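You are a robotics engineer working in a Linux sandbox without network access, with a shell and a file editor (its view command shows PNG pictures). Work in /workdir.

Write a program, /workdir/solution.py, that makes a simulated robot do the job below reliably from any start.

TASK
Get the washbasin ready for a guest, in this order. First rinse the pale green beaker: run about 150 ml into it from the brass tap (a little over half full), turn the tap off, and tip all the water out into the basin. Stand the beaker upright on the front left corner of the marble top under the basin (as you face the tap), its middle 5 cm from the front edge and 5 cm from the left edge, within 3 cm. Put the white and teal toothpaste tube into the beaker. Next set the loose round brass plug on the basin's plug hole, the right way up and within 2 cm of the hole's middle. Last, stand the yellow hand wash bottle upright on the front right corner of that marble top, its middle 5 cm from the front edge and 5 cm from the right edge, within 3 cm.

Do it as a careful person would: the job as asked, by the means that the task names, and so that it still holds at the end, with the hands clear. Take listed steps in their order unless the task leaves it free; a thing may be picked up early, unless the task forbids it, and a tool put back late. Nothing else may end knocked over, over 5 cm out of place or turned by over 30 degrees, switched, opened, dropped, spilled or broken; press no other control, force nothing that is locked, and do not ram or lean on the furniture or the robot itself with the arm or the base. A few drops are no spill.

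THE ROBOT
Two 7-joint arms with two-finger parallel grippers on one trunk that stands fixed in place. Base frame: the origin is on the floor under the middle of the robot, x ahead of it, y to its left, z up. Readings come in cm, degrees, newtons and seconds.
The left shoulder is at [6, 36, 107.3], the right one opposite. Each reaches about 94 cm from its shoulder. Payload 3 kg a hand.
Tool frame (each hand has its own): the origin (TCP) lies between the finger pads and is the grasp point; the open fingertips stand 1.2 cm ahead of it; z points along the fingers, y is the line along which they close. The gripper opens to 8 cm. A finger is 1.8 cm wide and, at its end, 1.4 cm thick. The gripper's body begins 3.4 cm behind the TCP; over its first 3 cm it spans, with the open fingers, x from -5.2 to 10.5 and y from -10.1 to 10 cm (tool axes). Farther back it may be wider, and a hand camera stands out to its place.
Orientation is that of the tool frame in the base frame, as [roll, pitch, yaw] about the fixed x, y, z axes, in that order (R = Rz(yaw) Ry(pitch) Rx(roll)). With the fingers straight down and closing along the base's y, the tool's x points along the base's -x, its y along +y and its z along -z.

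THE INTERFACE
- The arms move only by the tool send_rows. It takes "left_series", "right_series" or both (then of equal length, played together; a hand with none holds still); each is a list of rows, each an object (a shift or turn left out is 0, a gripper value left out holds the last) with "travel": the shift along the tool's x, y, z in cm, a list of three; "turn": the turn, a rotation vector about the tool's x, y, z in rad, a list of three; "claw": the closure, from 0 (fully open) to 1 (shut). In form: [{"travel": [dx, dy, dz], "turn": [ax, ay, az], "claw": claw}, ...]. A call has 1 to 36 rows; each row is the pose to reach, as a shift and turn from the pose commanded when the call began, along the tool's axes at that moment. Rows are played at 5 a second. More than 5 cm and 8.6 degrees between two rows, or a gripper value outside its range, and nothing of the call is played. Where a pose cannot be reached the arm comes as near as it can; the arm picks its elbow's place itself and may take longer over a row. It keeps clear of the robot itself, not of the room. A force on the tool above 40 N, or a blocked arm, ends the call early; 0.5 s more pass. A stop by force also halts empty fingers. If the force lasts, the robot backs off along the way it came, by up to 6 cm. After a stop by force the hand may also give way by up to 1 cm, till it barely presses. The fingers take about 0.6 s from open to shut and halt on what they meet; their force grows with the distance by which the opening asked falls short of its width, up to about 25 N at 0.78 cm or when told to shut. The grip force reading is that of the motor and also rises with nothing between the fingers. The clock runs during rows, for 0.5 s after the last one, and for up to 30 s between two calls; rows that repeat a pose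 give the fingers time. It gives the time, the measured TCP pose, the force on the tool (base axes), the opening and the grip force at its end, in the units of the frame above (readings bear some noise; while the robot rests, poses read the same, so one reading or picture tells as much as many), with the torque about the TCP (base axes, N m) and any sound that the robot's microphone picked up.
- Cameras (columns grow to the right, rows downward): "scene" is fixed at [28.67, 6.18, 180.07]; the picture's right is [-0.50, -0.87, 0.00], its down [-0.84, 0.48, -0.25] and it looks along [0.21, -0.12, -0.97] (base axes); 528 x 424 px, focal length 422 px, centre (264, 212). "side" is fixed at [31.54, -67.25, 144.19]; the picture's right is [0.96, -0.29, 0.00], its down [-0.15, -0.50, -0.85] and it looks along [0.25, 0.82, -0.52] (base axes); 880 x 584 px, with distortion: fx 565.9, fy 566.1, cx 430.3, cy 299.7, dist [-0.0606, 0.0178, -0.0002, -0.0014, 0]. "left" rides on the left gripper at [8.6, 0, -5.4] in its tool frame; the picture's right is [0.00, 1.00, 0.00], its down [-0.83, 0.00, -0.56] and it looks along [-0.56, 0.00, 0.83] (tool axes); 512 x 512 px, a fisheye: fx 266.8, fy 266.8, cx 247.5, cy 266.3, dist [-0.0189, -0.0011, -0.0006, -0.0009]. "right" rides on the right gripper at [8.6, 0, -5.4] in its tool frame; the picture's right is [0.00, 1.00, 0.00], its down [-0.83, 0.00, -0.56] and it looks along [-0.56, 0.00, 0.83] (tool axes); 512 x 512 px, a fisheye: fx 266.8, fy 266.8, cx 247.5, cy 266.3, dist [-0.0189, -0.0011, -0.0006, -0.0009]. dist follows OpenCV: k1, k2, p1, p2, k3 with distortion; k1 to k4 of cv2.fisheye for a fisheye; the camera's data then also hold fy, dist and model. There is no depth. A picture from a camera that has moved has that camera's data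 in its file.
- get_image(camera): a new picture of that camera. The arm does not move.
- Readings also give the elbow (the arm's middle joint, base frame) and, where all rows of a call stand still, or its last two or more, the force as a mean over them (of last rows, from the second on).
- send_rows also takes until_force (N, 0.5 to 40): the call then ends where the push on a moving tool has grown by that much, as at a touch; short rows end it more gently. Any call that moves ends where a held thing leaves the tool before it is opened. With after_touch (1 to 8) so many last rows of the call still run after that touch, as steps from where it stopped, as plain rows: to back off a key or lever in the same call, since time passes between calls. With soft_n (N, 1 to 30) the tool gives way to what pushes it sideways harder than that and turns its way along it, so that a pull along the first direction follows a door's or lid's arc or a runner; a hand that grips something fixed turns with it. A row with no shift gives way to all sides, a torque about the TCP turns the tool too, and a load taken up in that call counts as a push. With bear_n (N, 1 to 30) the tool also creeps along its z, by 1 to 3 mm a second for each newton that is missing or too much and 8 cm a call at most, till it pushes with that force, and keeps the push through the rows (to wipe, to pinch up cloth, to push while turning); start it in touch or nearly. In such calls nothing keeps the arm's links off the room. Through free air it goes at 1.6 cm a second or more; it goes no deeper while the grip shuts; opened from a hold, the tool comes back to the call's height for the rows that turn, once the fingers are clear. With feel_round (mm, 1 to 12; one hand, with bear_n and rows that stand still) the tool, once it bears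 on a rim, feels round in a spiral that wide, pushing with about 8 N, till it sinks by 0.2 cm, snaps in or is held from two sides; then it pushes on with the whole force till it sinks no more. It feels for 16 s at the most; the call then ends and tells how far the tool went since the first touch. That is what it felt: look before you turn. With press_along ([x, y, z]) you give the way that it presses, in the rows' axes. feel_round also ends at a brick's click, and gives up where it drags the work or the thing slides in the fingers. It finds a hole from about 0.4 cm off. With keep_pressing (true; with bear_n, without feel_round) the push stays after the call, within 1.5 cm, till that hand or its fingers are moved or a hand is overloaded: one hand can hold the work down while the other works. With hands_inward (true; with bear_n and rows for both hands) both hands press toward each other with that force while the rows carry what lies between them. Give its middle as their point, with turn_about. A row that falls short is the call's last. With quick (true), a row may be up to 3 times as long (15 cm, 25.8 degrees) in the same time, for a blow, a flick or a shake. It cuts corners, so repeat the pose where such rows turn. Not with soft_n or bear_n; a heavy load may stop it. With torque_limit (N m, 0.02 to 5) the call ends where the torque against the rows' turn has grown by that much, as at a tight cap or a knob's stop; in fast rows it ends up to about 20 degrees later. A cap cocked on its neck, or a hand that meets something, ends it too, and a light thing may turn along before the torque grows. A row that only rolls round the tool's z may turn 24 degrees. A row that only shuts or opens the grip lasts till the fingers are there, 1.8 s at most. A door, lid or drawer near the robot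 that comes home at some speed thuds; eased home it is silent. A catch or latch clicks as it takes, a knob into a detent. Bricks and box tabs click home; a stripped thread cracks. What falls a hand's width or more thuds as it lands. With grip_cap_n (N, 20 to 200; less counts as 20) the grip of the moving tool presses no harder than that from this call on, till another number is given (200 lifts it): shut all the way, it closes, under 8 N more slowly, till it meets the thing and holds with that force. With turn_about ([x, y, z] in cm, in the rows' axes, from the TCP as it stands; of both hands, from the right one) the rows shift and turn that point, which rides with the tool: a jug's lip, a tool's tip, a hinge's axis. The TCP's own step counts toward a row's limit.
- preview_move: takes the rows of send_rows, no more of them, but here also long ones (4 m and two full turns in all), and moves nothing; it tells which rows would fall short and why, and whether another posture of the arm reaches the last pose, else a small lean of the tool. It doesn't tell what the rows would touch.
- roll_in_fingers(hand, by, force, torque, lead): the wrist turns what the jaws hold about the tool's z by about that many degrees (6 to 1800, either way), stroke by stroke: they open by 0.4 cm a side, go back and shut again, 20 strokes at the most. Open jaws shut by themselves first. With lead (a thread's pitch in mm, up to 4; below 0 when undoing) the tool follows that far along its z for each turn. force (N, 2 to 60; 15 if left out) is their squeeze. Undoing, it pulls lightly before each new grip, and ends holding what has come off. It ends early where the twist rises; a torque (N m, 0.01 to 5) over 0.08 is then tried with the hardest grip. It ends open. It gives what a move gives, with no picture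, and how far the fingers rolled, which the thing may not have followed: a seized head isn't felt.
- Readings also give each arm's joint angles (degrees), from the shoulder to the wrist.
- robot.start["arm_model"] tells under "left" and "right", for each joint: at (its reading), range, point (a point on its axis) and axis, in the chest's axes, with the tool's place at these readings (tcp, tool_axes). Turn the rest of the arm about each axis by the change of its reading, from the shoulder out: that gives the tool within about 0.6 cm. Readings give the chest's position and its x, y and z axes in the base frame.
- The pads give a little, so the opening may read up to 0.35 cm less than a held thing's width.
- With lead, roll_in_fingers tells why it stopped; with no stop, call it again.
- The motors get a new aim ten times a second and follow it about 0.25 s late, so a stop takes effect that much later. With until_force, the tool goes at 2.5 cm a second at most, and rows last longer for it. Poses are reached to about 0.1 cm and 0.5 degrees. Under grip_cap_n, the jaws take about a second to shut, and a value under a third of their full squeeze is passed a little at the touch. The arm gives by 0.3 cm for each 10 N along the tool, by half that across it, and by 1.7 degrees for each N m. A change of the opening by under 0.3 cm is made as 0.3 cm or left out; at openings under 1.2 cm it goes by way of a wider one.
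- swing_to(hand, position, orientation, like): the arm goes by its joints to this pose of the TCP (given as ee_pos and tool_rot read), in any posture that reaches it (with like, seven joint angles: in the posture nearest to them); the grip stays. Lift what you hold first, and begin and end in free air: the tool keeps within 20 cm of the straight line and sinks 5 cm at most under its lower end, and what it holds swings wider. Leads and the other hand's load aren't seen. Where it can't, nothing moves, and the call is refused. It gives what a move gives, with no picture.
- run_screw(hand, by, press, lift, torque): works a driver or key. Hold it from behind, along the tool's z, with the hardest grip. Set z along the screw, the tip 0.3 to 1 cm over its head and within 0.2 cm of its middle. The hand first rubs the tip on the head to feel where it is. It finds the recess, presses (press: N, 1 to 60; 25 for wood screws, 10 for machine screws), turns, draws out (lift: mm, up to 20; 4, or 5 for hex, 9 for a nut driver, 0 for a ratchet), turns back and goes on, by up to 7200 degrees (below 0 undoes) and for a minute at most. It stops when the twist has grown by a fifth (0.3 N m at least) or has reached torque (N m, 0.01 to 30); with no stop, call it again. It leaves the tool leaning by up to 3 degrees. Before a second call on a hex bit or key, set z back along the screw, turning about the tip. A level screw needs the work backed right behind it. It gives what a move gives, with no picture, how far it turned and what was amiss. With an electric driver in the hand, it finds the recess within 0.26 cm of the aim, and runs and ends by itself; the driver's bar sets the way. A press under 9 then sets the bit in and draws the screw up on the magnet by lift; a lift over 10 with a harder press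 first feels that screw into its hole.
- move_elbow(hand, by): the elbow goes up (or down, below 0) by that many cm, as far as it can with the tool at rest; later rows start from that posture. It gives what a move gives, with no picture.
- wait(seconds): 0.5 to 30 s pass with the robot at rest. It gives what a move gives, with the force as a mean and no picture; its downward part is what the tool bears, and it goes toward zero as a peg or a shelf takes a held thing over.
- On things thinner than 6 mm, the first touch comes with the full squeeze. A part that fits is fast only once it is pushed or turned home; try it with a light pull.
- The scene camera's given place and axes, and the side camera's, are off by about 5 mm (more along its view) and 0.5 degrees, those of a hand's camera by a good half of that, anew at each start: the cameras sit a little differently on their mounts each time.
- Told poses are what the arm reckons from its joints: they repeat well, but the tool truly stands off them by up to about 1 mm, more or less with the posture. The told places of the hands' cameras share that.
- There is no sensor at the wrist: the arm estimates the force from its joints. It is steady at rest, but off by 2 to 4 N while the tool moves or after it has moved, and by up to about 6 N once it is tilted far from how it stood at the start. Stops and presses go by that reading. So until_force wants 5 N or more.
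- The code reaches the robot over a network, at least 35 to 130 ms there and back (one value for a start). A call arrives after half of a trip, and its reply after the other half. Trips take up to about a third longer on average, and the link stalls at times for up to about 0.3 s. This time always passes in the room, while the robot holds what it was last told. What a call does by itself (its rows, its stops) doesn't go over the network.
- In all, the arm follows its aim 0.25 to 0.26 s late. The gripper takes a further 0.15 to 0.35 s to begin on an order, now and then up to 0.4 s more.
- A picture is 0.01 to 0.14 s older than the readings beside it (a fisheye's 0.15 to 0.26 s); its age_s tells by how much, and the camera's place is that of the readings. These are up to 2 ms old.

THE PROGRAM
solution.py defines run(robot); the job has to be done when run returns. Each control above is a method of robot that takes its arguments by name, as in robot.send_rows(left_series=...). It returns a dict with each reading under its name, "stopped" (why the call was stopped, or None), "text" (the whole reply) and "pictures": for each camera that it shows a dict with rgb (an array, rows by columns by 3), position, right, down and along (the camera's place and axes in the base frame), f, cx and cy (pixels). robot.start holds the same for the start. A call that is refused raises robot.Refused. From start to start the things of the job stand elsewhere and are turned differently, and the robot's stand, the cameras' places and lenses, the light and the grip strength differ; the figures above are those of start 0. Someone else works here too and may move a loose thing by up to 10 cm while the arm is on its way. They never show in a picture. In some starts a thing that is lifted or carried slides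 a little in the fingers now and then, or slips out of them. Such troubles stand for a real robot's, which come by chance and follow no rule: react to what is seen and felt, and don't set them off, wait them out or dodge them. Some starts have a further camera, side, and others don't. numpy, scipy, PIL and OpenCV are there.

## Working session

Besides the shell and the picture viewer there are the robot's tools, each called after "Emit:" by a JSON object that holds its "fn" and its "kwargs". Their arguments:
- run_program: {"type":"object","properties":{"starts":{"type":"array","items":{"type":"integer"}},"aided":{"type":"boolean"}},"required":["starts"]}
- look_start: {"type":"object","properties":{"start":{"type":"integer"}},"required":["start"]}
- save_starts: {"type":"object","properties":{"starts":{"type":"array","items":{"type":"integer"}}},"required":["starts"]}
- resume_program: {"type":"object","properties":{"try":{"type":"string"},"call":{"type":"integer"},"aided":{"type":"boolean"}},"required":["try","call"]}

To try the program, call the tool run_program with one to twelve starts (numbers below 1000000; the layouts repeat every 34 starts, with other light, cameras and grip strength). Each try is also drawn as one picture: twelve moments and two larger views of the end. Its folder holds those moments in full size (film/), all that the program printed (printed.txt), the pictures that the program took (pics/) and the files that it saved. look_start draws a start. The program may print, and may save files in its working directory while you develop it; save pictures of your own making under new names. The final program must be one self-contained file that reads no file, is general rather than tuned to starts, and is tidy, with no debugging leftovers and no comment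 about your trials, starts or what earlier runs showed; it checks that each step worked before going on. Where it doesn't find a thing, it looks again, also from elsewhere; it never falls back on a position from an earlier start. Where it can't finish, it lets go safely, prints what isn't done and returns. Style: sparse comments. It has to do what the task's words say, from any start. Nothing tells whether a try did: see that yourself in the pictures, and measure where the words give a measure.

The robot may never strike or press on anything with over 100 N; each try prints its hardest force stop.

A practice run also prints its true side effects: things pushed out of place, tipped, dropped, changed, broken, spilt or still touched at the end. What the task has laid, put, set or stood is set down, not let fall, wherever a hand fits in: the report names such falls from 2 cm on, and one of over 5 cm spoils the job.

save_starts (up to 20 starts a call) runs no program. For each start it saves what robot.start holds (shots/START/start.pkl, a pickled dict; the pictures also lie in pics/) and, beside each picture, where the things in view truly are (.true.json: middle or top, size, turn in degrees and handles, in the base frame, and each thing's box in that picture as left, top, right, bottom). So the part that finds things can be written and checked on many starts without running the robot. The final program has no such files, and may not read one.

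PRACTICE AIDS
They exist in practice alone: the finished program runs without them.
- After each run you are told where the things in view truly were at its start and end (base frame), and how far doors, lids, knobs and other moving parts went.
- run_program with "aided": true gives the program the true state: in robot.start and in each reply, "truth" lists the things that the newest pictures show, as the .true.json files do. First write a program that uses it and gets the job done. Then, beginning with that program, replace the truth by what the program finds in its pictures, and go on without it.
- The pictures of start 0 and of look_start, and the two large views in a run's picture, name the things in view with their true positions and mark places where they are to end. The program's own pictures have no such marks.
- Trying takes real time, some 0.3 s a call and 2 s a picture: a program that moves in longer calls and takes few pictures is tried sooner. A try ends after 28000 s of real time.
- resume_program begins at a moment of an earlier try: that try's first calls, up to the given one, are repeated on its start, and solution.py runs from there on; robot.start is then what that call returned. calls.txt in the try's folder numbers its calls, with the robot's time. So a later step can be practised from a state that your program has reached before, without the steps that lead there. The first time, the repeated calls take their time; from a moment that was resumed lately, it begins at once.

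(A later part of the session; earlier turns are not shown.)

```bash
cd /workdir && cat build.sh && wc -l src/*.py && cat src/e_job.py
```

```text
#!/bin/bash
# build.sh aided|debug|final
cd /workdir/src
case $1 in
aided) cat a_model.py b_arm.py c_world.py x_aided.py d_task.py e_job.py x_debug.py;;
debug) cat a_model.py b_arm.py c_world.py c_eyes.py d_task.py e_job.py x_debug.py;;
final) cat a_model.py b_arm.py c_world.py c_eyes.py d_task.py e_job.py;;
esac > ${2:-/workdir/solution.py}
  277 src/a_model.py
  327 src/b_arm.py
  437 src/c_eyes.py
  206 src/c_eyes1.py
   37 src/c_world.py
  202 src/d_task.py
  356 src/e_job.py
   45 src/x_aided.py
   84 src/x_debug.py
 1971 total


WATER_ML = 150
ML_PER_N = 1000 / 9.81
EASY_PLAN = 10
MOST_ATTEMPTS, MOST_FAILURES = 24, 6
SIGHTS = [(-5, -20.5, 80), (-16, 10, 80), (-8, 19.5, 80), (9, -20.5, 80), (0, 0, 84), (-19.5, 0, 80), (9, 19.5, 80)]


class Job:
    def __init__(self, robot):
        self.world = World(robot)
        self.left, self.right = Arm('left', self.world), Arm('right', self.world)
        self.left.other, self.right.other = self.right, self.left
        self.eyes = Eyes(self.world, self.left, self.right)
        self.things = self.world.things
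        self.water = 0.0
        self.surveyed = self.rinsed = self.finished = False
        self.lever_plans = None

    def park(self, arm):
        """Fold an arm away from the washbasin and from the other arm."""
        if arm.rest is None:
            postures = np.radians([(a, b, 0, d, 0, 95, 0) for a in range(-120, 121, 15) for b in (-35, -50) for d in (130, 145, 158)])
            spots = arm.body(postures)[0]
            apart = np.linalg.norm(self.world.from_base(spots)[..., :2] - (-10, 0), axis=-1).min(1)
            aside = (spots[..., 1] * np.sign(arm.kin.shoulder[1])).min(1)
            arm.rest = postures[np.argmin(2 * shortfall(arm.margin(postures), 2, 10) - np.minimum(apart, 48) / 6
                                          - np.minimum(aside, 25) / 8 + np.abs(postures - arm.q)[:, :2].sum(1) / 2)]
        if np.abs(arm.rest - arm.q).max() > 0.3:
            arm.travel(arm.rest)

    def choose(self, stages, arms, easy=EASY_PLAN):
        """The first arm that has an easy plan, else the one with the best; the other arm is parked."""
        offers = []
        for arm in arms:
            self.park(arm.other)
            try:
                offers.append((arm, arm.plan(stages, anywhere=True)))
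            except Trouble:
                continue
            if offers[-1][1].cost < easy:
                break
        if not offers:
            raise Trouble('no arm finds a free way')
        return min(offers, key=lambda offer: offer[1].cost)

    def look_at(self, place, arms, used):
        arm, plan = self.choose([vantages(np.array(place, float), used)], arms)
        arm.travel(plan.first)
        used.append(arm.pose[1] @ unit([0.25, 0, -1]))
        return self.eyes.snap(arm.name)

    def survey(self):
        """Find the washbasin, then measure it and the hands' cameras from closer by."""
        self.eyes.locate()
        self.park(self.left)
        self.park(self.right)
        views, used = self.eyes.overview(), []
        for place, arm in zip(SIGHTS, (self.right, self.right, self.left)):
            views.append(self.look_at(place, [arm, arm.other], used))
        self.eyes.calibrate(views)
        self.surveyed = True
        self.eyes.search(views)

    def find_missing(self):
        """Look from one place after another until every loose thing is found."""
        views, used = [], []
        likely = [place for name, place in self.world.last_places.items() if name not in self.things]
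        for place in likely * 2 + SIGHTS * 2:
            if len(self.things) == len(SHAPES):
                return
            arms = [self.right, self.left] if place[1] < 15 else [self.left, self.right]
            views = views[-3:] + [self.look_at(place, arms, used)] + self.eyes.overview()[:1]
            self.eyes.search(views)
        if len(self.things) < len(SHAPES):
            raise Trouble('not found: ' + ', '.join(set(SHAPES) - set(self.things)))

    def pick(self, name, grips, stages, arms):
        """Take a thing, looking at it again from close by before the fingers go in."""
        for arm in arms:
            if arm.hold and arm.hold.name == name:
                return arm
        thing = self.things[name]
        arm, plan = self.choose([grasps(thing, grips)] + stages, arms)
        arm.open(OPENING[name])
        try:
            arm.travel(plan.first)
        except Halted:
            arm.shunned.append(plan.first)
            raise
        path = plan.paths[0]
        planned = path.poses
        for leg, force in ((1, 10), (2, 7)):
            seen = self.eyes.confirm(arm, name, 1.5)
            path.poses = [(p + seen.at(path.hold.height) - thing.at(path.hold.height), R) for p, R in planned[leg:]]
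            try:
                arm.plan([lambda _: [path]] + stages)
                arm.follow(path.poses[:1], speed=2.5, until_force=force)
            except Trouble:
                arm.shunned.append(plan.first)
                raise
        arm.shut(HELD_GAP[name][1])
        arm.hold = seen.seen_from(*arm.pose)
        self.check_grip(arm)
        self.eyes.in_hand(arm)
        return arm

    def check_grip(self, arm):
        name = arm.hold.name
        if not HELD_GAP[name][0] < arm.gap < HELD_GAP[name][1]:
            self.world.forget(name)
            arm.hold = None
            raise Trouble(f'the {name} is not in the fingers')

    def carry(self, arm, stages, count):
        """Play the first stages of a plan, checking the grip and planning anew after each."""
        for i in range(count):
            arm.follow(arm.plan(stages[i:]).paths[0].poses, speed=4 if stages[i] is raising else 7)
            self.check_grip(arm)
            self.eyes.in_hand(arm)

    def set_down(self, arm, stage):
        """Carry the held thing to where a stage ends, lower it until it stands and let go."""
        name = arm.hold.name
        path, away = arm.plan([stage, letting_go]).paths
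        arm.follow(path.poses[:-1], speed=5)
        self.check_grip(arm)
        self.eyes.in_hand(arm)
        p, R = path.poses[-1]
        last, height = np.inf, arm.pose[0][2] - p[2]
        while height > 0.15 and last - height > 0.25:
            goal, speed = (1.5, 2.5) if height > 2.2 else (-0.3, 1.0)
            arm.move(p + goal * Z, R, speed=speed, until_force=6)
            self.check_grip(arm)
            last, height = height, arm.pose[0][2] - p[2]
        if height > 2.5:
            arm.move(arm.pose[0] + 3 * Z, R, speed=4)
            raise Trouble(f'the {name} met something on its way down')
        shift = arm.pose[0] - p
        self.things[name] = path.hold.carried_to(p, R)
        arm.open(OPENING[name])
        arm.hold = None
        for (p, R), speed in zip(away.poses, (4, 12)):
            arm.follow([(p + shift, R)], speed=speed)
        self.eyes.confirm(arm, name, 8)

    def weigh(self, seconds=0.5):
        """The time and the load on the beaker's hand, in ml of water above an unknown offset."""
        reply = self.world.call('wait', seconds=seconds)
        return reply['time_s'] - seconds / 2, -reply['right_mean force'][2] * ML_PER_N

    def flow(self, weights):
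        return theilslopes(*np.array(weights).T[::-1])[0]

    def fill(self):
        """Pull the lever, time the flow by the beaker's gain in weight and shut the tap again."""
        arm = self.left
        plan = arm.plan([lever_grasps], anywhere=True)
        arm.open(3.5)
        arm.travel(plan.first)
        shift = self.eyes.lever(arm)
        view, near, grip = [(p + shift, R) for p, R in plan.paths[0].poses[:3]]

        def lever_at(angle):
            p, R = on_lever(angle, grip[0] - shift, grip[1])
            return p + shift, R

        arm.follow([near], speed=8)
        arm.follow([grip], speed=2.5, until_force=7)
        arm.shut(1.2, force=20)
        if not 0.7 < arm.gap < 1.6:
            raise Trouble('the lever is not in the fingers')
        self.check_grip(self.right)
        try:
            arm.move(*lever_at(11), speed=3, start=grip)
            began = self.world.readings['time_s']
            weights = [self.weigh() for _ in range(3)]
            while True:
                rate = self.flow(weights)
                left = began + (WATER_ML - self.water) / max(rate, 1e-3) - 1.5 - self.world.readings['time_s']
                if left < 1.7 or rate < 3 or self.right.gap < HELD_GAP['beaker'][0]:
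                    break
                weights.append(self.weigh())
            time.sleep(np.clip(left, 0, 1.7) * (rate >= 3))
        finally:
            arm.move(*lever_at(-4.5), speed=3, start=lever_at(11))
        self.water += max(rate, 0) * (self.world.readings['time_s'] - began - 0.3)
        if self.flow([self.weigh() for _ in range(4)]) > 3:
            arm.move(*lever_at(-9), speed=2, until_force=20)
        arm.move(*lever_at(-1.5), start=lever_at(-4.5))
        arm.open(3.5)
        arm.follow([near, view], speed=6)
        self.park(arm)
        if self.water < 0.85 * WATER_ML:
            raise Trouble('too little water ran into the beaker')

    def pour(self, stages):
        arm = self.right
        poses = arm.plan(stages).paths[0].poses
        arm.follow(poses[:2], speed=5, spin=20)
        arm.follow(poses[2:6], speed=4, spin=10)
        self.weigh(3)
        self.check_grip(arm)
        self.water, self.rinsed = 0.0, True
        arm.follow(poses[6:], speed=7)
        self.eyes.in_hand(arm)

    def pouring_cost(self, place, stages):
        beaker = self.things['beaker']
        self.things['beaker'] = Thing('beaker', place)
        try:
            return self.choose([grasps(self.things['beaker'], POURING_GRIPS)] + stages, [self.right])[1].cost
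        except Trouble:
            return np.inf
        finally:
            self.things['beaker'] = beaker

    def rinse(self):
        """The right hand holds the beaker; where it can hardly get at it, the beaker is first moved forward."""
        arm, beaker = self.right, self.things['beaker']
        if not arm.hold:
            self.park(arm)
            self.lever_plans = self.left.plans([lever_grasps], anywhere=True)
        stages = [raising, under_tap(self.lever_plans), tipping, over_basin(BEAKER_GOAL), letting_go]
        cost = 0 if arm.hold else self.pouring_cost(beaker.p, stages)
        if cost > 14:
            places = [rotd(Z, angle) @ corner(beaker) for angle in (0, 7)]
            costs = [self.pouring_cost(place, stages) + 2 * i for i, place in enumerate(places)]
            if min(costs) < cost - 4:
                self.move_along_top('beaker', places[np.argmin(costs)], [self.left, self.right])
        self.pick('beaker', POURING_GRIPS, stages, [arm])
        if self.water < 0.85 * WATER_ML:
            self.carry(arm, stages, 2)
            self.fill()
        self.pour(stages[2:])

    def move_along_top(self, name, goal, arms):
        stage = along_top(goal)
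        self.set_down(self.pick(name, GRIPS[name], [stage, letting_go], arms), stage)

    def move_over_rim(self, name, stage):
        stages = [raising, stage, letting_go]
        arm = self.pick(name, GRIPS[name], stages, [self.right, self.left])
        self.carry(arm, stages, 1)
        self.set_down(arm, stage)

    def stand_beaker(self):
        if self.right.hold:
            self.set_down(self.right, over_basin(BEAKER_GOAL))
        else:
            self.move_along_top('beaker', BEAKER_GOAL, [self.left, self.right])

    def put_tube(self):
        self.move_over_rim('tube', over_basin(self.things['beaker'].at(BEAKER_FLOOR), 'beaker'))

    def set_plug(self):
        self.move_over_rim('plug', onto_hole)

    def stand_bottle(self):
        self.move_along_top('bottle', BOTTLE_GOAL, [self.right, self.left])

    def stands(self, name, goal, within, lean=8, height=0):
        thing = self.things.get(name)
        return (thing is not None and name not in self.eyes.held() and thing.lean < lean
                and np.linalg.norm(thing.at(height) - height * Z - goal) < within)

    def steps_left(self):
        beaker = self.things.get('beaker')
        steps = [('rinse the beaker', self.rinse, self.rinsed),
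                 ('stand the beaker on the front left corner', self.stand_beaker, self.stands('beaker', BEAKER_GOAL, 2)),
                 ('put the tube into the beaker', self.put_tube, beaker and self.stands('tube', beaker.p, 3, 35, 6)),
                 ('set the plug on the plug hole', self.set_plug, self.stands('plug', PLUG_GOAL, 1.4, 20)),
                 ('stand the bottle on the front right corner', self.stand_bottle, self.stands('bottle', BOTTLE_GOAL, 2))]
        return [(words, action) for words, action, done in steps if not done]

    def recover(self):
        """After a trouble: notice what has left the fingers and bring empty hands into free air."""
        for arm in (self.left, self.right):
            try:
                if arm.hold:
                    self.check_grip(arm)
            except Trouble as trouble:
                print(trouble)
            if not arm.hold and arm.margin(arm.q) < 2:
                arm.open(max(arm.gap, 4.5))
                arm.withdraw()

    def let_go(self, arm):
        """Stand a held thing back or on a free corner; failing that, lower it until it rests."""
        name = arm.hold.name
        for goal in (self.things[name].p, BEAKER_GOAL, BOTTLE_GOAL):
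            goal = flat(goal) + TOP_Z * Z
            if arm.hold:
                self.attempt(self.move_along_top, name, goal, [arm])
            if arm.hold:
                self.attempt(self.move_over_rim, name, over_basin(goal))
        if not arm.hold:
            return
        p, R = arm.pose
        arm.move(p - (arm.hold.carried_to(p, R).p[2] - TOP_Z) * Z, R, speed=2.5, until_force=6)
        arm.open(OPENING[name])
        self.world.forget(name)
        arm.hold = None
        arm.withdraw()

    def start_afresh(self):
        """Empty the hands and doubt all that was seen so far."""
        for arm in (self.left, self.right):
            if arm.hold:
                self.let_go(arm)
        for name in list(self.things):
            self.world.forget(name)

    def attempt(self, action, *arguments):
        try:
            action(*arguments)
            return True
        except Trouble as trouble:
            print('Trouble:', trouble)
            if action != self.recover:
                self.attempt(self.recover)
            return False

    def advance(self):
        """Do the next step; when none is left, look everything over once more."""
        if not self.surveyed:
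            self.survey()
        self.find_missing()
        if not self.steps_left():
            self.start_afresh()
            self.find_missing()
        steps = self.steps_left()
        self.finished = not steps
        if steps:
            steps[0][1]()

    def run(self):
        failures = 0
        for _ in range(MOST_ATTEMPTS):
            failures = 0 if self.attempt(self.advance) else failures + 1
            if self.finished or failures >= MOST_FAILURES:
                break
            if failures == 3:
                self.attempt(self.start_afresh)
        for arm in (self.left, self.right):
            if arm.hold:
                self.attempt(self.let_go, arm)
            self.attempt(self.park, arm)
        self.eyes.overview()
        for words, _ in self.steps_left():
            print('Not done:', words)


def run(robot):
    Job(robot).run()
```

```bash
cd /workdir && cat src/d_task.py
```

```text
BEAKER_GOAL = np.array([FRONT_X + 5, LEFT_Y - 5, TOP_Z])
BOTTLE_GOAL = np.array([FRONT_X + 5, RIGHT_Y + 5, TOP_Z])
PLUG_GOAL = np.array([0, 0, HOLE_Z])
BEAKER_FLOOR = 0.5
CARRY_Z = RIM_Z + 2.5
SKIM = 1.5
OPENING = {'beaker': 8.0, 'tube': 4.5, 'plug': 4.5, 'bottle': 5.5}
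HELD_GAP = {'beaker': (6.4, 7.5), 'tube': (0.15, 2.2), 'plug': (0.8, 2.4), 'bottle': (1.8, 3.0)}

# Grips on upright things: the fingers' tilt from straight down, their height on the thing, a cost.
POURING_GRIPS = [(82, 5.5, 0), (72, 7.3, 1.5), (57, 7.6, 3), (50, 7.6, 3)]
GRIPS = {
    'beaker': [(0, 6.3, 0), (10, 6.7, 0), (20, 7.1, 0.5), (30, 7.4, 1), (40, 7.6, 1.5)],
    'tube': [(0, 13.7, 0), (12, 14.1, 0.3), (24, 14.5, 1)],
    'plug': [(20, 2.9, 0), (27, 2.95, 0), (34, 2.95, 0), (41, 2.95, 0)],
    'bottle': [(0, 15.9, 0), (15, 16.0, 0), (30, 16.2, 0.5), (42, 16.4, 1)],
}

# A stage takes the path before it and yields the paths that could follow; Arm.plan picks among them.


def pointing(R):
    """The level direction toward which the fingers lean."""
    return unit(flat(R[:, 2]) - 0.01 * flat(R[:, 0]))


def holding(hold, foot, R):
    """The tool pose with axes R that brings a held thing's foot to a place."""
    return foot - R @ hold.p, R


def vantages(target, used):
    """Stage: poses whose camera sees a place past the basin, from a direction not used yet."""
    def stage(_):
        for head in range(0, 360, 30):
            for tilt, roll in ((0, 0), (20, 0), (10, 180), (35, 180), (50, 180)):
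                R = tool_axes(head, tilt, roll)
                back = R @ unit([0.25, 0, -1])
                sight = target + np.outer(np.arange(2, 25), back)
                hidden = np.maximum(0, 2.5 - basin_distance(sight).min())
                cost = 2 * hidden + abs(back[2] - 0.85) * 6 + sum(8 * (back @ other > 0.9) for other in used)
                yield Path([(target + 35 * back - R @ CAMERA_MOUNT, R)], cost=cost)
    return stage


def grasps(thing, grips):
    """Stage: from a pose with a good view of an upright thing to the pose that grips it."""
    if thing.name == 'tube':
        heads = [(bearing(thing.R[:, 0]) + a + b, abs(b) / 15, glance)
                 for a in (0, 180) for b in (0, -15, 15) for glance in (-40 - b, 40 - b)]
    else:
        heads = [(bearing(-thing.p) + a, 0, 0) for a in range(-180, 180, 15)]

    def stage(_):
        for head, awry, glance in heads:
            for tilt, height, cost in grips:
                R, ahead = tool_axes(head, tilt, 180 * (tilt > 65)), heading(head)
                p = thing.at(height)
                way = [p - 10 * R[:, 2], p - 4 * R[:, 2]]
                if tilt > 65 or thing.name == 'beaker' and tilt > 25:
                    p, over = p - ahead * min(tilt / 100, 0.6), (thing.height + 1.7 - height) * Z
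                    way = [p - 10 * ahead + over + 3.5 * Z, p - 5 * ahead + over]
                aside = rotd(Z, glance)
                poses = [(p + aside @ (way[0] - p), aside @ R), (way[1], R), (p, R)]
                yield Path(poses, OPENING[thing.name], None, thing.name, cost + awry, thing.seen_from(p, R))
    return stage


def carried(before, poses, cost=0.0, target=None):
    return Path(poses, np.mean(HELD_GAP[before.hold.name]), before.hold, target, cost, before.hold)


def turns(before, most=90):
    """Tool axes that keep the held thing upright, each with its turn about the vertical."""
    R = before.poses[-1][1]
    axis = R @ before.hold.R[:, 2]
    upright = rot(np.cross(axis, Z), np.arccos(np.clip(axis[2], -1, 1))) @ R
    return [(angle, rotd(Z, angle) @ upright) for angle in np.arange(-most, most + 1, 15)]


def corner(thing):
    """The roomiest place of the marble top on a thing's side, from which it can rise past the rim."""
    return unit([FRONT_X, LEFT_Y if thing.p[1] > 0 else RIGHT_Y, 0]) * (RIM_R + 1.2 + thing.radius) + TOP_Z * Z


def skims(before, goal):
    """Ways to carry the held thing low over the top and around the basin to above a goal, with their costs."""
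    p, R0 = before.poses[-1]
    thing = before.hold.carried_to(p, R0)
    span, least = wrap(bearing(goal) - bearing(thing.p)), RIM_R + 1.0 + thing.radius
    for angle, R in turns(before, 90 if abs(span) > 8 else 30):
        poses = [(p + max(0, TOP_Z + SKIM - thing.p[2]) * Z, R0)]
        for t in np.linspace(0, 1, int(abs(span) / 15) + 2)[1:]:
            at = flat(thing.p + t * (goal - thing.p))
            at = unit(at) * max(np.linalg.norm(at), least) + (TOP_Z + SKIM) * Z
            poses.append(holding(before.hold, at, rotd(Z, angle * (t - 1)) @ R))
        yield poses, abs(angle) / 90


def raising(before):
    """Stage: raise the held thing above the rim, if possible where the top lies under it on all sides."""
    p, R = before.poses[-1]
    thing = before.hold.carried_to(p, R)
    reach, rise = np.hypot(*thing.p[:2]), max(0, CARRY_Z - thing.p[2]) * Z
    if reach < RIM_R or thing.p[2] > RIM_Z:
        yield carried(before, [(p + rise, R)])
        return
    outward = unit(flat(thing.p)) * np.clip(RIM_R + 1.2 + thing.radius - reach, 0, 3.5)
    yield carried(before, [(p + 0.8 * Z + 0.3 * outward, R), (p + SKIM * Z + outward, R), (p + rise + outward, R)], 5)
    for poses, cost in skims(before, corner(thing)):
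        yield carried(before, poses + [(poses[-1][0] + (CARRY_Z - TOP_Z - SKIM) * Z, poses[-1][1])], cost)


def along_top(goal):
    """Stage: carry a thing low over the top and stand it at a goal."""
    def stage(before):
        for poses, cost in skims(before, goal):
            yield carried(before, poses + [holding(before.hold, goal, poses[-1][1])], cost)
    return stage


def over_basin(goal, into=None):
    """Stage: carry a raised thing over the basin and lower it at a goal."""
    def stage(before):
        foot = before.hold.carried_to(*before.poses[-1]).p
        middle = flat(foot + goal) / 2
        middle *= min(1, 9 / np.linalg.norm(middle))
        above = flat(goal) if into else unit(flat(goal)) * max(np.hypot(*goal[:2]), RIM_R + 1.2 + before.hold.radius)
        for angle, R in turns(before, 120):
            poses = [holding(before.hold, middle + CARRY_Z * Z, rotd(Z, -angle / 2) @ R),
                     holding(before.hold, above + CARRY_Z * Z, R),
                     holding(before.hold, flat(goal) + (goal[2] + (11 if into else 3)) * Z, R), holding(before.hold, goal, R)]
            yield carried(before, poses, abs(angle) / 90, into)
    return stage


def onto_hole(before):
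    """Stage: bring the raised plug to the plug hole, the hand no more tilted than the bowl allows."""
    for angle, upright in turns(before):
        ahead, tilt = pointing(upright), np.degrees(np.arccos(min(1, -upright[2, 2])))
        for lean in {0, min(0, 25 - tilt), np.clip(22 - tilt, -15, 15)}:
            R = rotd(upright[:, 1], -lean) @ upright
            goal = PLUG_GOAL + 2.2 * np.sin(np.radians(abs(lean))) * Z
            feet = [CARRY_Z * Z - 6 * ahead, goal + 4 * Z - ahead, goal + 2.5 * Z, goal]
            yield carried(before, [holding(before.hold, f, R) for f in feet], abs(angle) / 90 + abs(lean) / 10)


def under_tap(lever_plans):
    """Stage: hold the raised beaker under the outlet, leaving room for the hand at the lever."""
    def stage(before):
        for angle, R in turns(before, 135):
            ahead = pointing(R)
            if -10 <= bearing(ahead) <= 80:
                at = flat(OUTLET) - 0.6 * ahead
                for fall in (3, 6):
                    feet = [at - 7 * ahead + CARRY_Z * Z, at + (OUTLET[2] - fall - before.hold.height) * Z]
                    path = carried(before, [holding(before.hold, f, R) for f in feet], abs(bearing(ahead) - 45) / 45)
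                    path.beside = lever_plans
                    yield path
    return stage


def tipping(before):
    """Stage: tip the beaker sideways about its lip over the middle of the bowl, and right it again."""
    for angle, R in turns(before, 45)[::2]:
        ahead = pointing(R)
        for side in (-70, 70):
            way = rotd(Z, side) @ ahead
            lip = before.hold.at(before.hold.height) + 3.5 * R.T @ way
            for height in (98, 102, 106):
                poses = []
                for tip in (0, 30, 55, 75, 95, 118):
                    tipped = rotd(np.cross(Z, way), tip) @ R
                    poses.append((np.array([-4, -1, height]) + way * 1.5 - 2 * ahead - tipped @ lip, tipped))
                yield carried(before, poses + poses[-2::-1], abs(angle) / 60 + (height - 98) / 4)


def letting_go(before):
    """Stage: draw the open hand back from what it has set down; turned, its camera sees the flat tube's face."""
    p, R = before.poses[-1]
    name = before.hold.name
    backs = [-5.5 * R[:, 2]] if name != 'beaker' else [6 * unit(Z - pointing(R)), 6 * Z]
    for back in backs:
        for turn in (-45, 45) if name == 'tube' else (0,):
            yield Path([(p + back, R), (p + 2 * back, rotd(Z, turn) @ R)], OPENING[name], target=name)


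def on_lever(angle, p, R):
    turn = rotd(Y, angle)
    return LEVER_PIVOT + turn @ (p - LEVER_PIVOT), turn @ R


def lever_grasps(_):
    """Stage: pinch the lever's end from the left and pull it."""
    p = LEVER_PIVOT - 6.7 * Z
    for head in (-20, -28, -36):
        for tilt in (68, 75, 82):
            R = tool_axes(head, tilt)
            poses = [(p - 8 * R[:, 2], R), (p - 3 * R[:, 2], R), (p, R), on_lever(16, p, R)]
            yield Path(poses, 3.5, target='lever')
```

```bash
cd /workdir && cat src/a_model.py src/c_world.py
```

```text
import time
from dataclasses import dataclass, field

import cv2
import numpy as np
from scipy import ndimage
from scipy.optimize import least_squares
from scipy.spatial.distance import cdist
from scipy.spatial.transform import Rotation
from scipy.stats import theilslopes

# Lengths are in cm. The work is planned in the vanity frame: origin on the floor under the
# plug hole, x toward the wall with the tap, y to the left as one faces the tap, z up.
TOP_Z = 76.6
FRONT_X, WALL_X = -21.2, 19.6
RIGHT_Y, LEFT_Y = -23.85, 22.85
RIM_R, RIM_Z = 17.8, 91.2
HOLE_Z = 78.7
OUTLET = np.array([2.9, -1.5, 105.3])
SPOUT = np.array([[19.6, -1.5, 112.2], [7.9, -1.5, 112.2], [5.4, -1.5, 111.5],
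                  [3.6, -1.5, 109.7], [2.9, -1.5, 107.2], [2.9, -1.5, 106.2]])
LEVER_PIVOT = np.array([15.6, 7.9, 111.4])
BASIN_PROFILE = np.array([[0, 76.6], [12.5, 76.6], [15.5, 78.2], [16.9, 80.8], [17.35, 84], [17.8, 91.2],
                          [16.6, 91.2], [16.2, 85], [14.8, 82], [12, 80.2], [8, 79.3], [3.4, 78.7], [0, 78.7]])
CAMERA_MOUNT = np.array([8.6, 0, -5.4])
X, Y, Z = np.eye(3)


def unit(v):
    v = np.asarray(v, float)
    return v / (np.linalg.norm(v, axis=-1, keepdims=True) + 1e-12)


def rot(axis, angle):
    x, y, z = unit(axis)
    k = np.array([[0, -z, y], [z, 0, -x], [-y, x, 0]])
    angle = np.asarray(angle, float)[..., None, None]
    return np.eye(3) + np.sin(angle) * k + (1 - np.cos(angle)) * (k @ k)


def rotd(axis, degrees):
    return rot(axis, np.radians(degrees))


def apply(R, v):
    return np.einsum('...ij,...j->...i', R, v)


def rotvec(R):
    return Rotation.from_matrix(R).as_rotvec()


def flat(v):
    return v * [1, 1, 0]


def heading(degrees):
    return rotd(Z, degrees) @ X


def bearing(v):
    return np.degrees(np.arctan2(v[1], v[0]))


def wrap(degrees):
    return (degrees + 180) % 360 - 180


def tool_axes(head, tilt, roll=0):
    """Fingers tilted from straight down toward a heading; unrolled, the camera is underneath."""
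    return rotd(Z, head) @ rotd(Y, 180 - tilt) @ rotd(Z, roll)


def segment_distance(P, a, b):
    a, b = np.asarray(a, float), np.asarray(b, float)
    t = np.clip((P - a) @ (b - a) / ((b - a) @ (b - a) + 1e-12), 0, 1)
    d = P - a - t[..., None] * (b - a)
    return np.sqrt(np.einsum('...i,...i', d, d))


def box_distance(P, lo, hi):
    x, y, z = (np.maximum(lo[i] - P[..., i], P[..., i] - hi[i]) for i in range(3))
    outside = np.sqrt(np.maximum(x, 0) ** 2 + np.maximum(y, 0) ** 2 + np.maximum(z, 0) ** 2)
    return outside + np.minimum(np.maximum(np.maximum(x, y), z), 0)


def basin_field():
    outline = np.vstack([BASIN_PROFILE[:-1], BASIN_PROFILE[-2:0:-1] * [-1, 1]])
    solid = np.zeros((700, 800), np.uint8)
    cv2.fillPoly(solid, [np.round((outline - [0, 55]) * 10).astype(np.int32)], 1)
    return (ndimage.distance_transform_edt(1 - solid) - ndimage.distance_transform_edt(solid)) / 10


BASIN_FIELD = basin_field()


def basin_distance(P):
    at = [(P[..., 2] - 55) * 10, np.hypot(P[..., 0], P[..., 1]) * 10]
    return ndimage.map_coordinates(BASIN_FIELD, at, order=1, mode='nearest')


def top_distance(P):
    return box_distance(P, (FRONT_X, RIGHT_Y, 20), (WALL_X, LEFT_Y, TOP_Z))


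def spout_distance(P):
    return np.min([segment_distance(P, a, b) for a, b in zip(SPOUT, SPOUT[1:])], axis=0) - 1.2


def lever_distance(P):
    return segment_distance(P, LEVER_PIVOT, LEVER_PIVOT - 7.5 * Z) - 0.6


def room_distance(P):
    """Distance from points to the fixed furniture, without the marble top and the tap's lever."""
    d = [WALL_X - P[..., 0], 95 - P[..., 1], basin_distance(P), spout_distance(P),
         box_distance(P, (12.5, -25, 127), (30, 23, 220)),  # mirror
         box_distance(P, (18, -200, 122.5), (30, 200, 126.5)),  # ledge
         box_distance(P, (9, -80, 40), (30, -37, 83.5)),  # towel rail
         box_distance(P, (-42, -200, 0), (30, -78, 105)),  # next cabinet
         segment_distance(P, (1, 73.5, 0), (1, 73.5, 116)) - 15,  # vase with twigs
         segment_distance(P, (16, 7.9, 112.2), (22, 7.9, 112.2)) - 2.8]  # knob
    return np.min(d, axis=0)


def hand_spheres(side, gap):
    """Spheres (x, y, z, radius) that cover a gripper, in its tool frame."""
    s = [(0, f * (gap / 2 + y), z, r) for f in (-1, 1)
         for y, z, r in ((0.7, 0.45, 0.85), (0.8, -0.7, 0.95), (1.4, -1.9, 1.05), (1.6, -3, 1.05))]
    s += [(0, y, -5.3, 2.0) for y in np.linspace(-8.3, 8.3, 9)]
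    s += [(0, y, -8.0, 2.9) for y in np.linspace(-7.3, 7.3, 7)]
    s += [(-3.7, 0, -7.2, 1.9), (-3.7, 0, -9.2, 1.9)]
    s += [(9.1, 0, -6.4, 2.0), (6.5, 0, -7.6, 1.2), (4.3, 0, -8.5, 1.2)]
    s += [(x, -side * y, -12.3, 2.2) for x in (-1.5, 1.5) for y in (4.5, 7.5)]
    s += [(0, 0, -13, 4.6)]
    return np.array(s, float)


# Rings (height, half width, half thickness) that outline each loose thing.
SHAPES = {
    'beaker': [(0, 3.25, 3.25), (0.5, 3.5, 3.5), (8.8, 3.55, 3.55)],
    'tube': [(0, 1.65, 1.65), (2.5, 1.8, 1.8), (16.5, 2.8, 0.1)],
    'plug': [(0, 2.2, 2.2), (0.8, 2.7, 2.7), (1.2, 2.7, 2.7), (3.0, 0.9, 0.9)],
    'bottle': [(0, 2.3, 2.3), (0.4, 2.4, 2.4), (13, 2.4, 2.4), (17.1, 1.25, 1.25)],
}


@dataclass
class Thing:
    """A loose thing: the middle of its foot and its axes."""
    name: str
    p: np.ndarray
    R: np.ndarray = field(default_factory=lambda: np.eye(3))

    @property
    def height(self):
        return SHAPES[self.name][-1][0]

    @property
    def radius(self):
        return max(ring[1] for ring in SHAPES[self.name])

    @property
    def lean(self):
        return np.degrees(np.arccos(np.clip(self.R[2, 2], -1, 1)))

    def at(self, height):
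        return self.p + height * self.R[:, 2]

    def skin(self, around=10, pitch=2.0):
        z, a, b = np.array(SHAPES[self.name]).T
        levels = np.union1d(z, np.arange(pitch, z[-1], pitch))[:, None]
        t = np.linspace(0, 2 * np.pi, around, endpoint=False)
        rings = np.stack([np.interp(levels, z, a) * np.cos(t), np.interp(levels, z, b) * np.sin(t), levels + 0 * t], -1)
        return self.p + rings.reshape(-1, 3) @ self.R.T

    def distance(self, P):
        z, a, _ = np.array(SHAPES[self.name]).T
        local = (P - self.p) @ self.R
        beside = np.hypot(local[..., 0], local[..., 1]) - np.interp(local[..., 2], z, a)
        beyond = np.maximum(-local[..., 2], local[..., 2] - z[-1])
        return np.hypot(np.maximum(beside, 0), np.maximum(beyond, 0)) + np.minimum(np.maximum(beside, beyond), 0)

    def seen_from(self, p, R):
        return Thing(self.name, (self.p - p) @ R, R.T @ self.R)

    def carried_to(self, p, R):
        return Thing(self.name, p + R @ self.p, R @ self.R)


def offset(a, b):
    return max(np.linalg.norm(a.at(h) - b.at(h)) for h in (0, a.height))


class Kinematics:
    """Forward and closed-form inverse kinematics of one arm, in the robot's base frame."""

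    # link, x, y, z, radius: from the shoulder, with the right arm stretched upward
    LINK_SPHERES = np.array([
        (1, 0, 0, 8, 8), (1, 0, 0, 16, 6.5), (2, 2, 0, 24, 7), (2, 8.25, -5, 31.6, 7), (3, 8.25, 5, 31.6, 7),
        (3, 2, 0, 39, 7), (4, 0, 0, 46, 6.2), (4, 0, 2, 53, 6.2), (4, 0, 7, 59, 4.6), (4, 0, 8.5, 64, 4.2),
        (4, 0, 7, 70, 6), (5, 0, 0, 70, 5.5), (5, -5, 0, 69, 5), (5, -8.8, 0, 66, 4.8), (5, -8.8, 0, 72, 5)])

    def __init__(self, model, chest):
        self.limits = np.radians(model['range'])
        self.axis, self.point = unit(model['axis']), np.array(model['point']) + chest
        R, t = self.frames(-np.radians(model['at']))
        self.axis, self.point = np.round(apply(R, self.axis)), apply(R, self.point) + t
        self.tcp = R[6] @ (np.array(model['tcp']) + chest) + t[6]
        self.side = self.axis[0, 2]
        self.shoulder = self.point[0]

    def frames(self, q):
        R, t, Rs, ts = np.eye(3), np.zeros(3), [], []
        for i in range(7):
            turn = rot(self.axis[i], q[..., i])
            t = t + apply(R, self.point[i] - turn @ self.point[i])
            R = R @ turn
            Rs.append(R)
            ts.append(t)
        return np.stack(Rs, -3), np.stack(ts, -2)

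    def pose(self, q):
        R, t = self.frames(q)
        return R[..., 6, :, :] @ self.tcp + t[..., 6, :], R[..., 6, :, :]

    def links(self, q):
        R, t = self.frames(q)
        s = self.LINK_SPHERES
        link = s[:, 0].astype(int)
        return apply(R[..., link, :, :], s[:, 1:4] * [1, self.side, 1] + self.shoulder) + t[..., link, :], s[:, 4]

    def slack(self, q):
        return np.minimum(q - self.limits[:, 0], self.limits[:, 1] - q).min(-1)

    def trace(self, q, P, R):
        """Joint angles with which the controller follows paths (path, step, ...) from postures q."""
        course, sound = [], np.ones(len(q), bool)
        for i in range(P.shape[1]):
            before = q
            for _ in range(2):
                F, t = self.frames(q)
                axis, p = apply(F, self.axis), F[:, 6] @ self.tcp + t[:, 6]
                J = np.concatenate([np.cross(axis, p[:, None] - apply(F, self.point) - t) / 100, axis], -1)
                miss = np.concatenate([(P[:, i] - p) / 100, np.cross(F[:, 6], R[:, i], axis=1).sum(2) / 2], -1)
                q = q + (J @ np.linalg.solve(J.transpose(0, 2, 1) @ J + 1e-5 * np.eye(6), miss[..., None]))[..., 0]
            sound &= (np.abs(miss).max(1) < 0.01) & (np.abs(q - before).max(1) < 0.3)
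            course.append(q)
        return np.stack(course, 1), sound

    def postures(self, p, R, step=3.0):
        """Joint angles that reach a pose, sampled over the last joint."""
        upper, fore = self.point[3] - self.shoulder, self.point[4] - self.point[3]
        q7 = np.arange(*self.limits[6], np.radians(step))
        R6 = R @ rot(self.axis[6], -q7)
        offset = self.tcp - self.point[4]
        wrist = p - R[:, 2] * offset[2] - R6[:, :, 0] * offset[0] - self.shoulder
        lu, lf = np.linalg.norm(upper), np.linalg.norm(fore)
        found = []
        with np.errstate(invalid='ignore'):
            q4 = (np.arctan2(upper[0], upper[2]) - np.arctan2(fore[0], fore[2])
                  + np.arccos(((wrist ** 2).sum(1) - lu ** 2 - lf ** 2) / (2 * lu * lf)))
            u = -apply(rot(Y, -q4), upper) - fore
            v = -apply(R6.transpose(0, 2, 1), wrist)
            for flip in (1, -1):
                q6 = flip * np.arccos(u[:, 2] / np.hypot(v[:, 0], v[:, 2])) - np.arctan2(v[:, 0], v[:, 2])
                m = apply(rot(Y, q6), v)
                q5 = np.arctan2(u[:, 1], u[:, 0]) - np.arctan2(m[:, 1], m[:, 0])
                R3 = R6 @ rot(Y, -q6) @ rot(Z, -q5) @ rot(Y, -q4)
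                for lean in (1, -1):
                    q1 = np.arctan2(lean * R3[:, 1, 2], lean * R3[:, 0, 2])
                    q3 = np.arctan2(lean * R3[:, 2, 1], -lean * R3[:, 2, 0])
                    q2 = lean * np.arccos(R3[:, 2, 2])
                    found.append(np.stack([self.side * q1, q2, self.side * q3, q4, self.side * q5, q6, q7], 1))
            q = np.concatenate(found)
            q = (q - self.limits[:, 0]) % (2 * np.pi) + self.limits[:, 0]
            return q[self.slack(q) > 0]


class World:
    """The link to the robot, the vanity's place in the base frame and the loose things' last known poses."""

    def __init__(self, robot):
        self.robot, self.readings = robot, dict(robot.start)
        self.origin, self.axes = np.zeros(3), np.eye(3)
        self.things, self.last_places = {}, {}

    def call(self, control, **arguments):
        try:
            reply = getattr(self.robot, control)(**arguments)
        except self.robot.Refused as refusal:
            raise Refusal(f'{control} was refused: {refusal}') from refusal
        self.readings.update(reply)
        return reply

    def forget(self, name):
        self.last_places[name] = self.things[name].at(2)
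        return self.things.pop(name)

    def from_base(self, P):
        return (P - self.origin) @ self.axes

    def to_base(self, P):
        return self.origin + P @ self.axes.T

    def distance(self, P, *touched, top=True):
        d = [room_distance(P)] + [thing.distance(P) for name, thing in self.things.items() if name not in touched]
        if len(self.things) < len(SHAPES):
            d.append(box_distance(P, (FRONT_X, RIGHT_Y, TOP_Z), (WALL_X, LEFT_Y, TOP_Z + 17.5)))
        if top:
            d.append(top_distance(P))
        if 'lever' not in touched:
            d.append(lever_distance(P))
        return np.min(d, axis=0)
```

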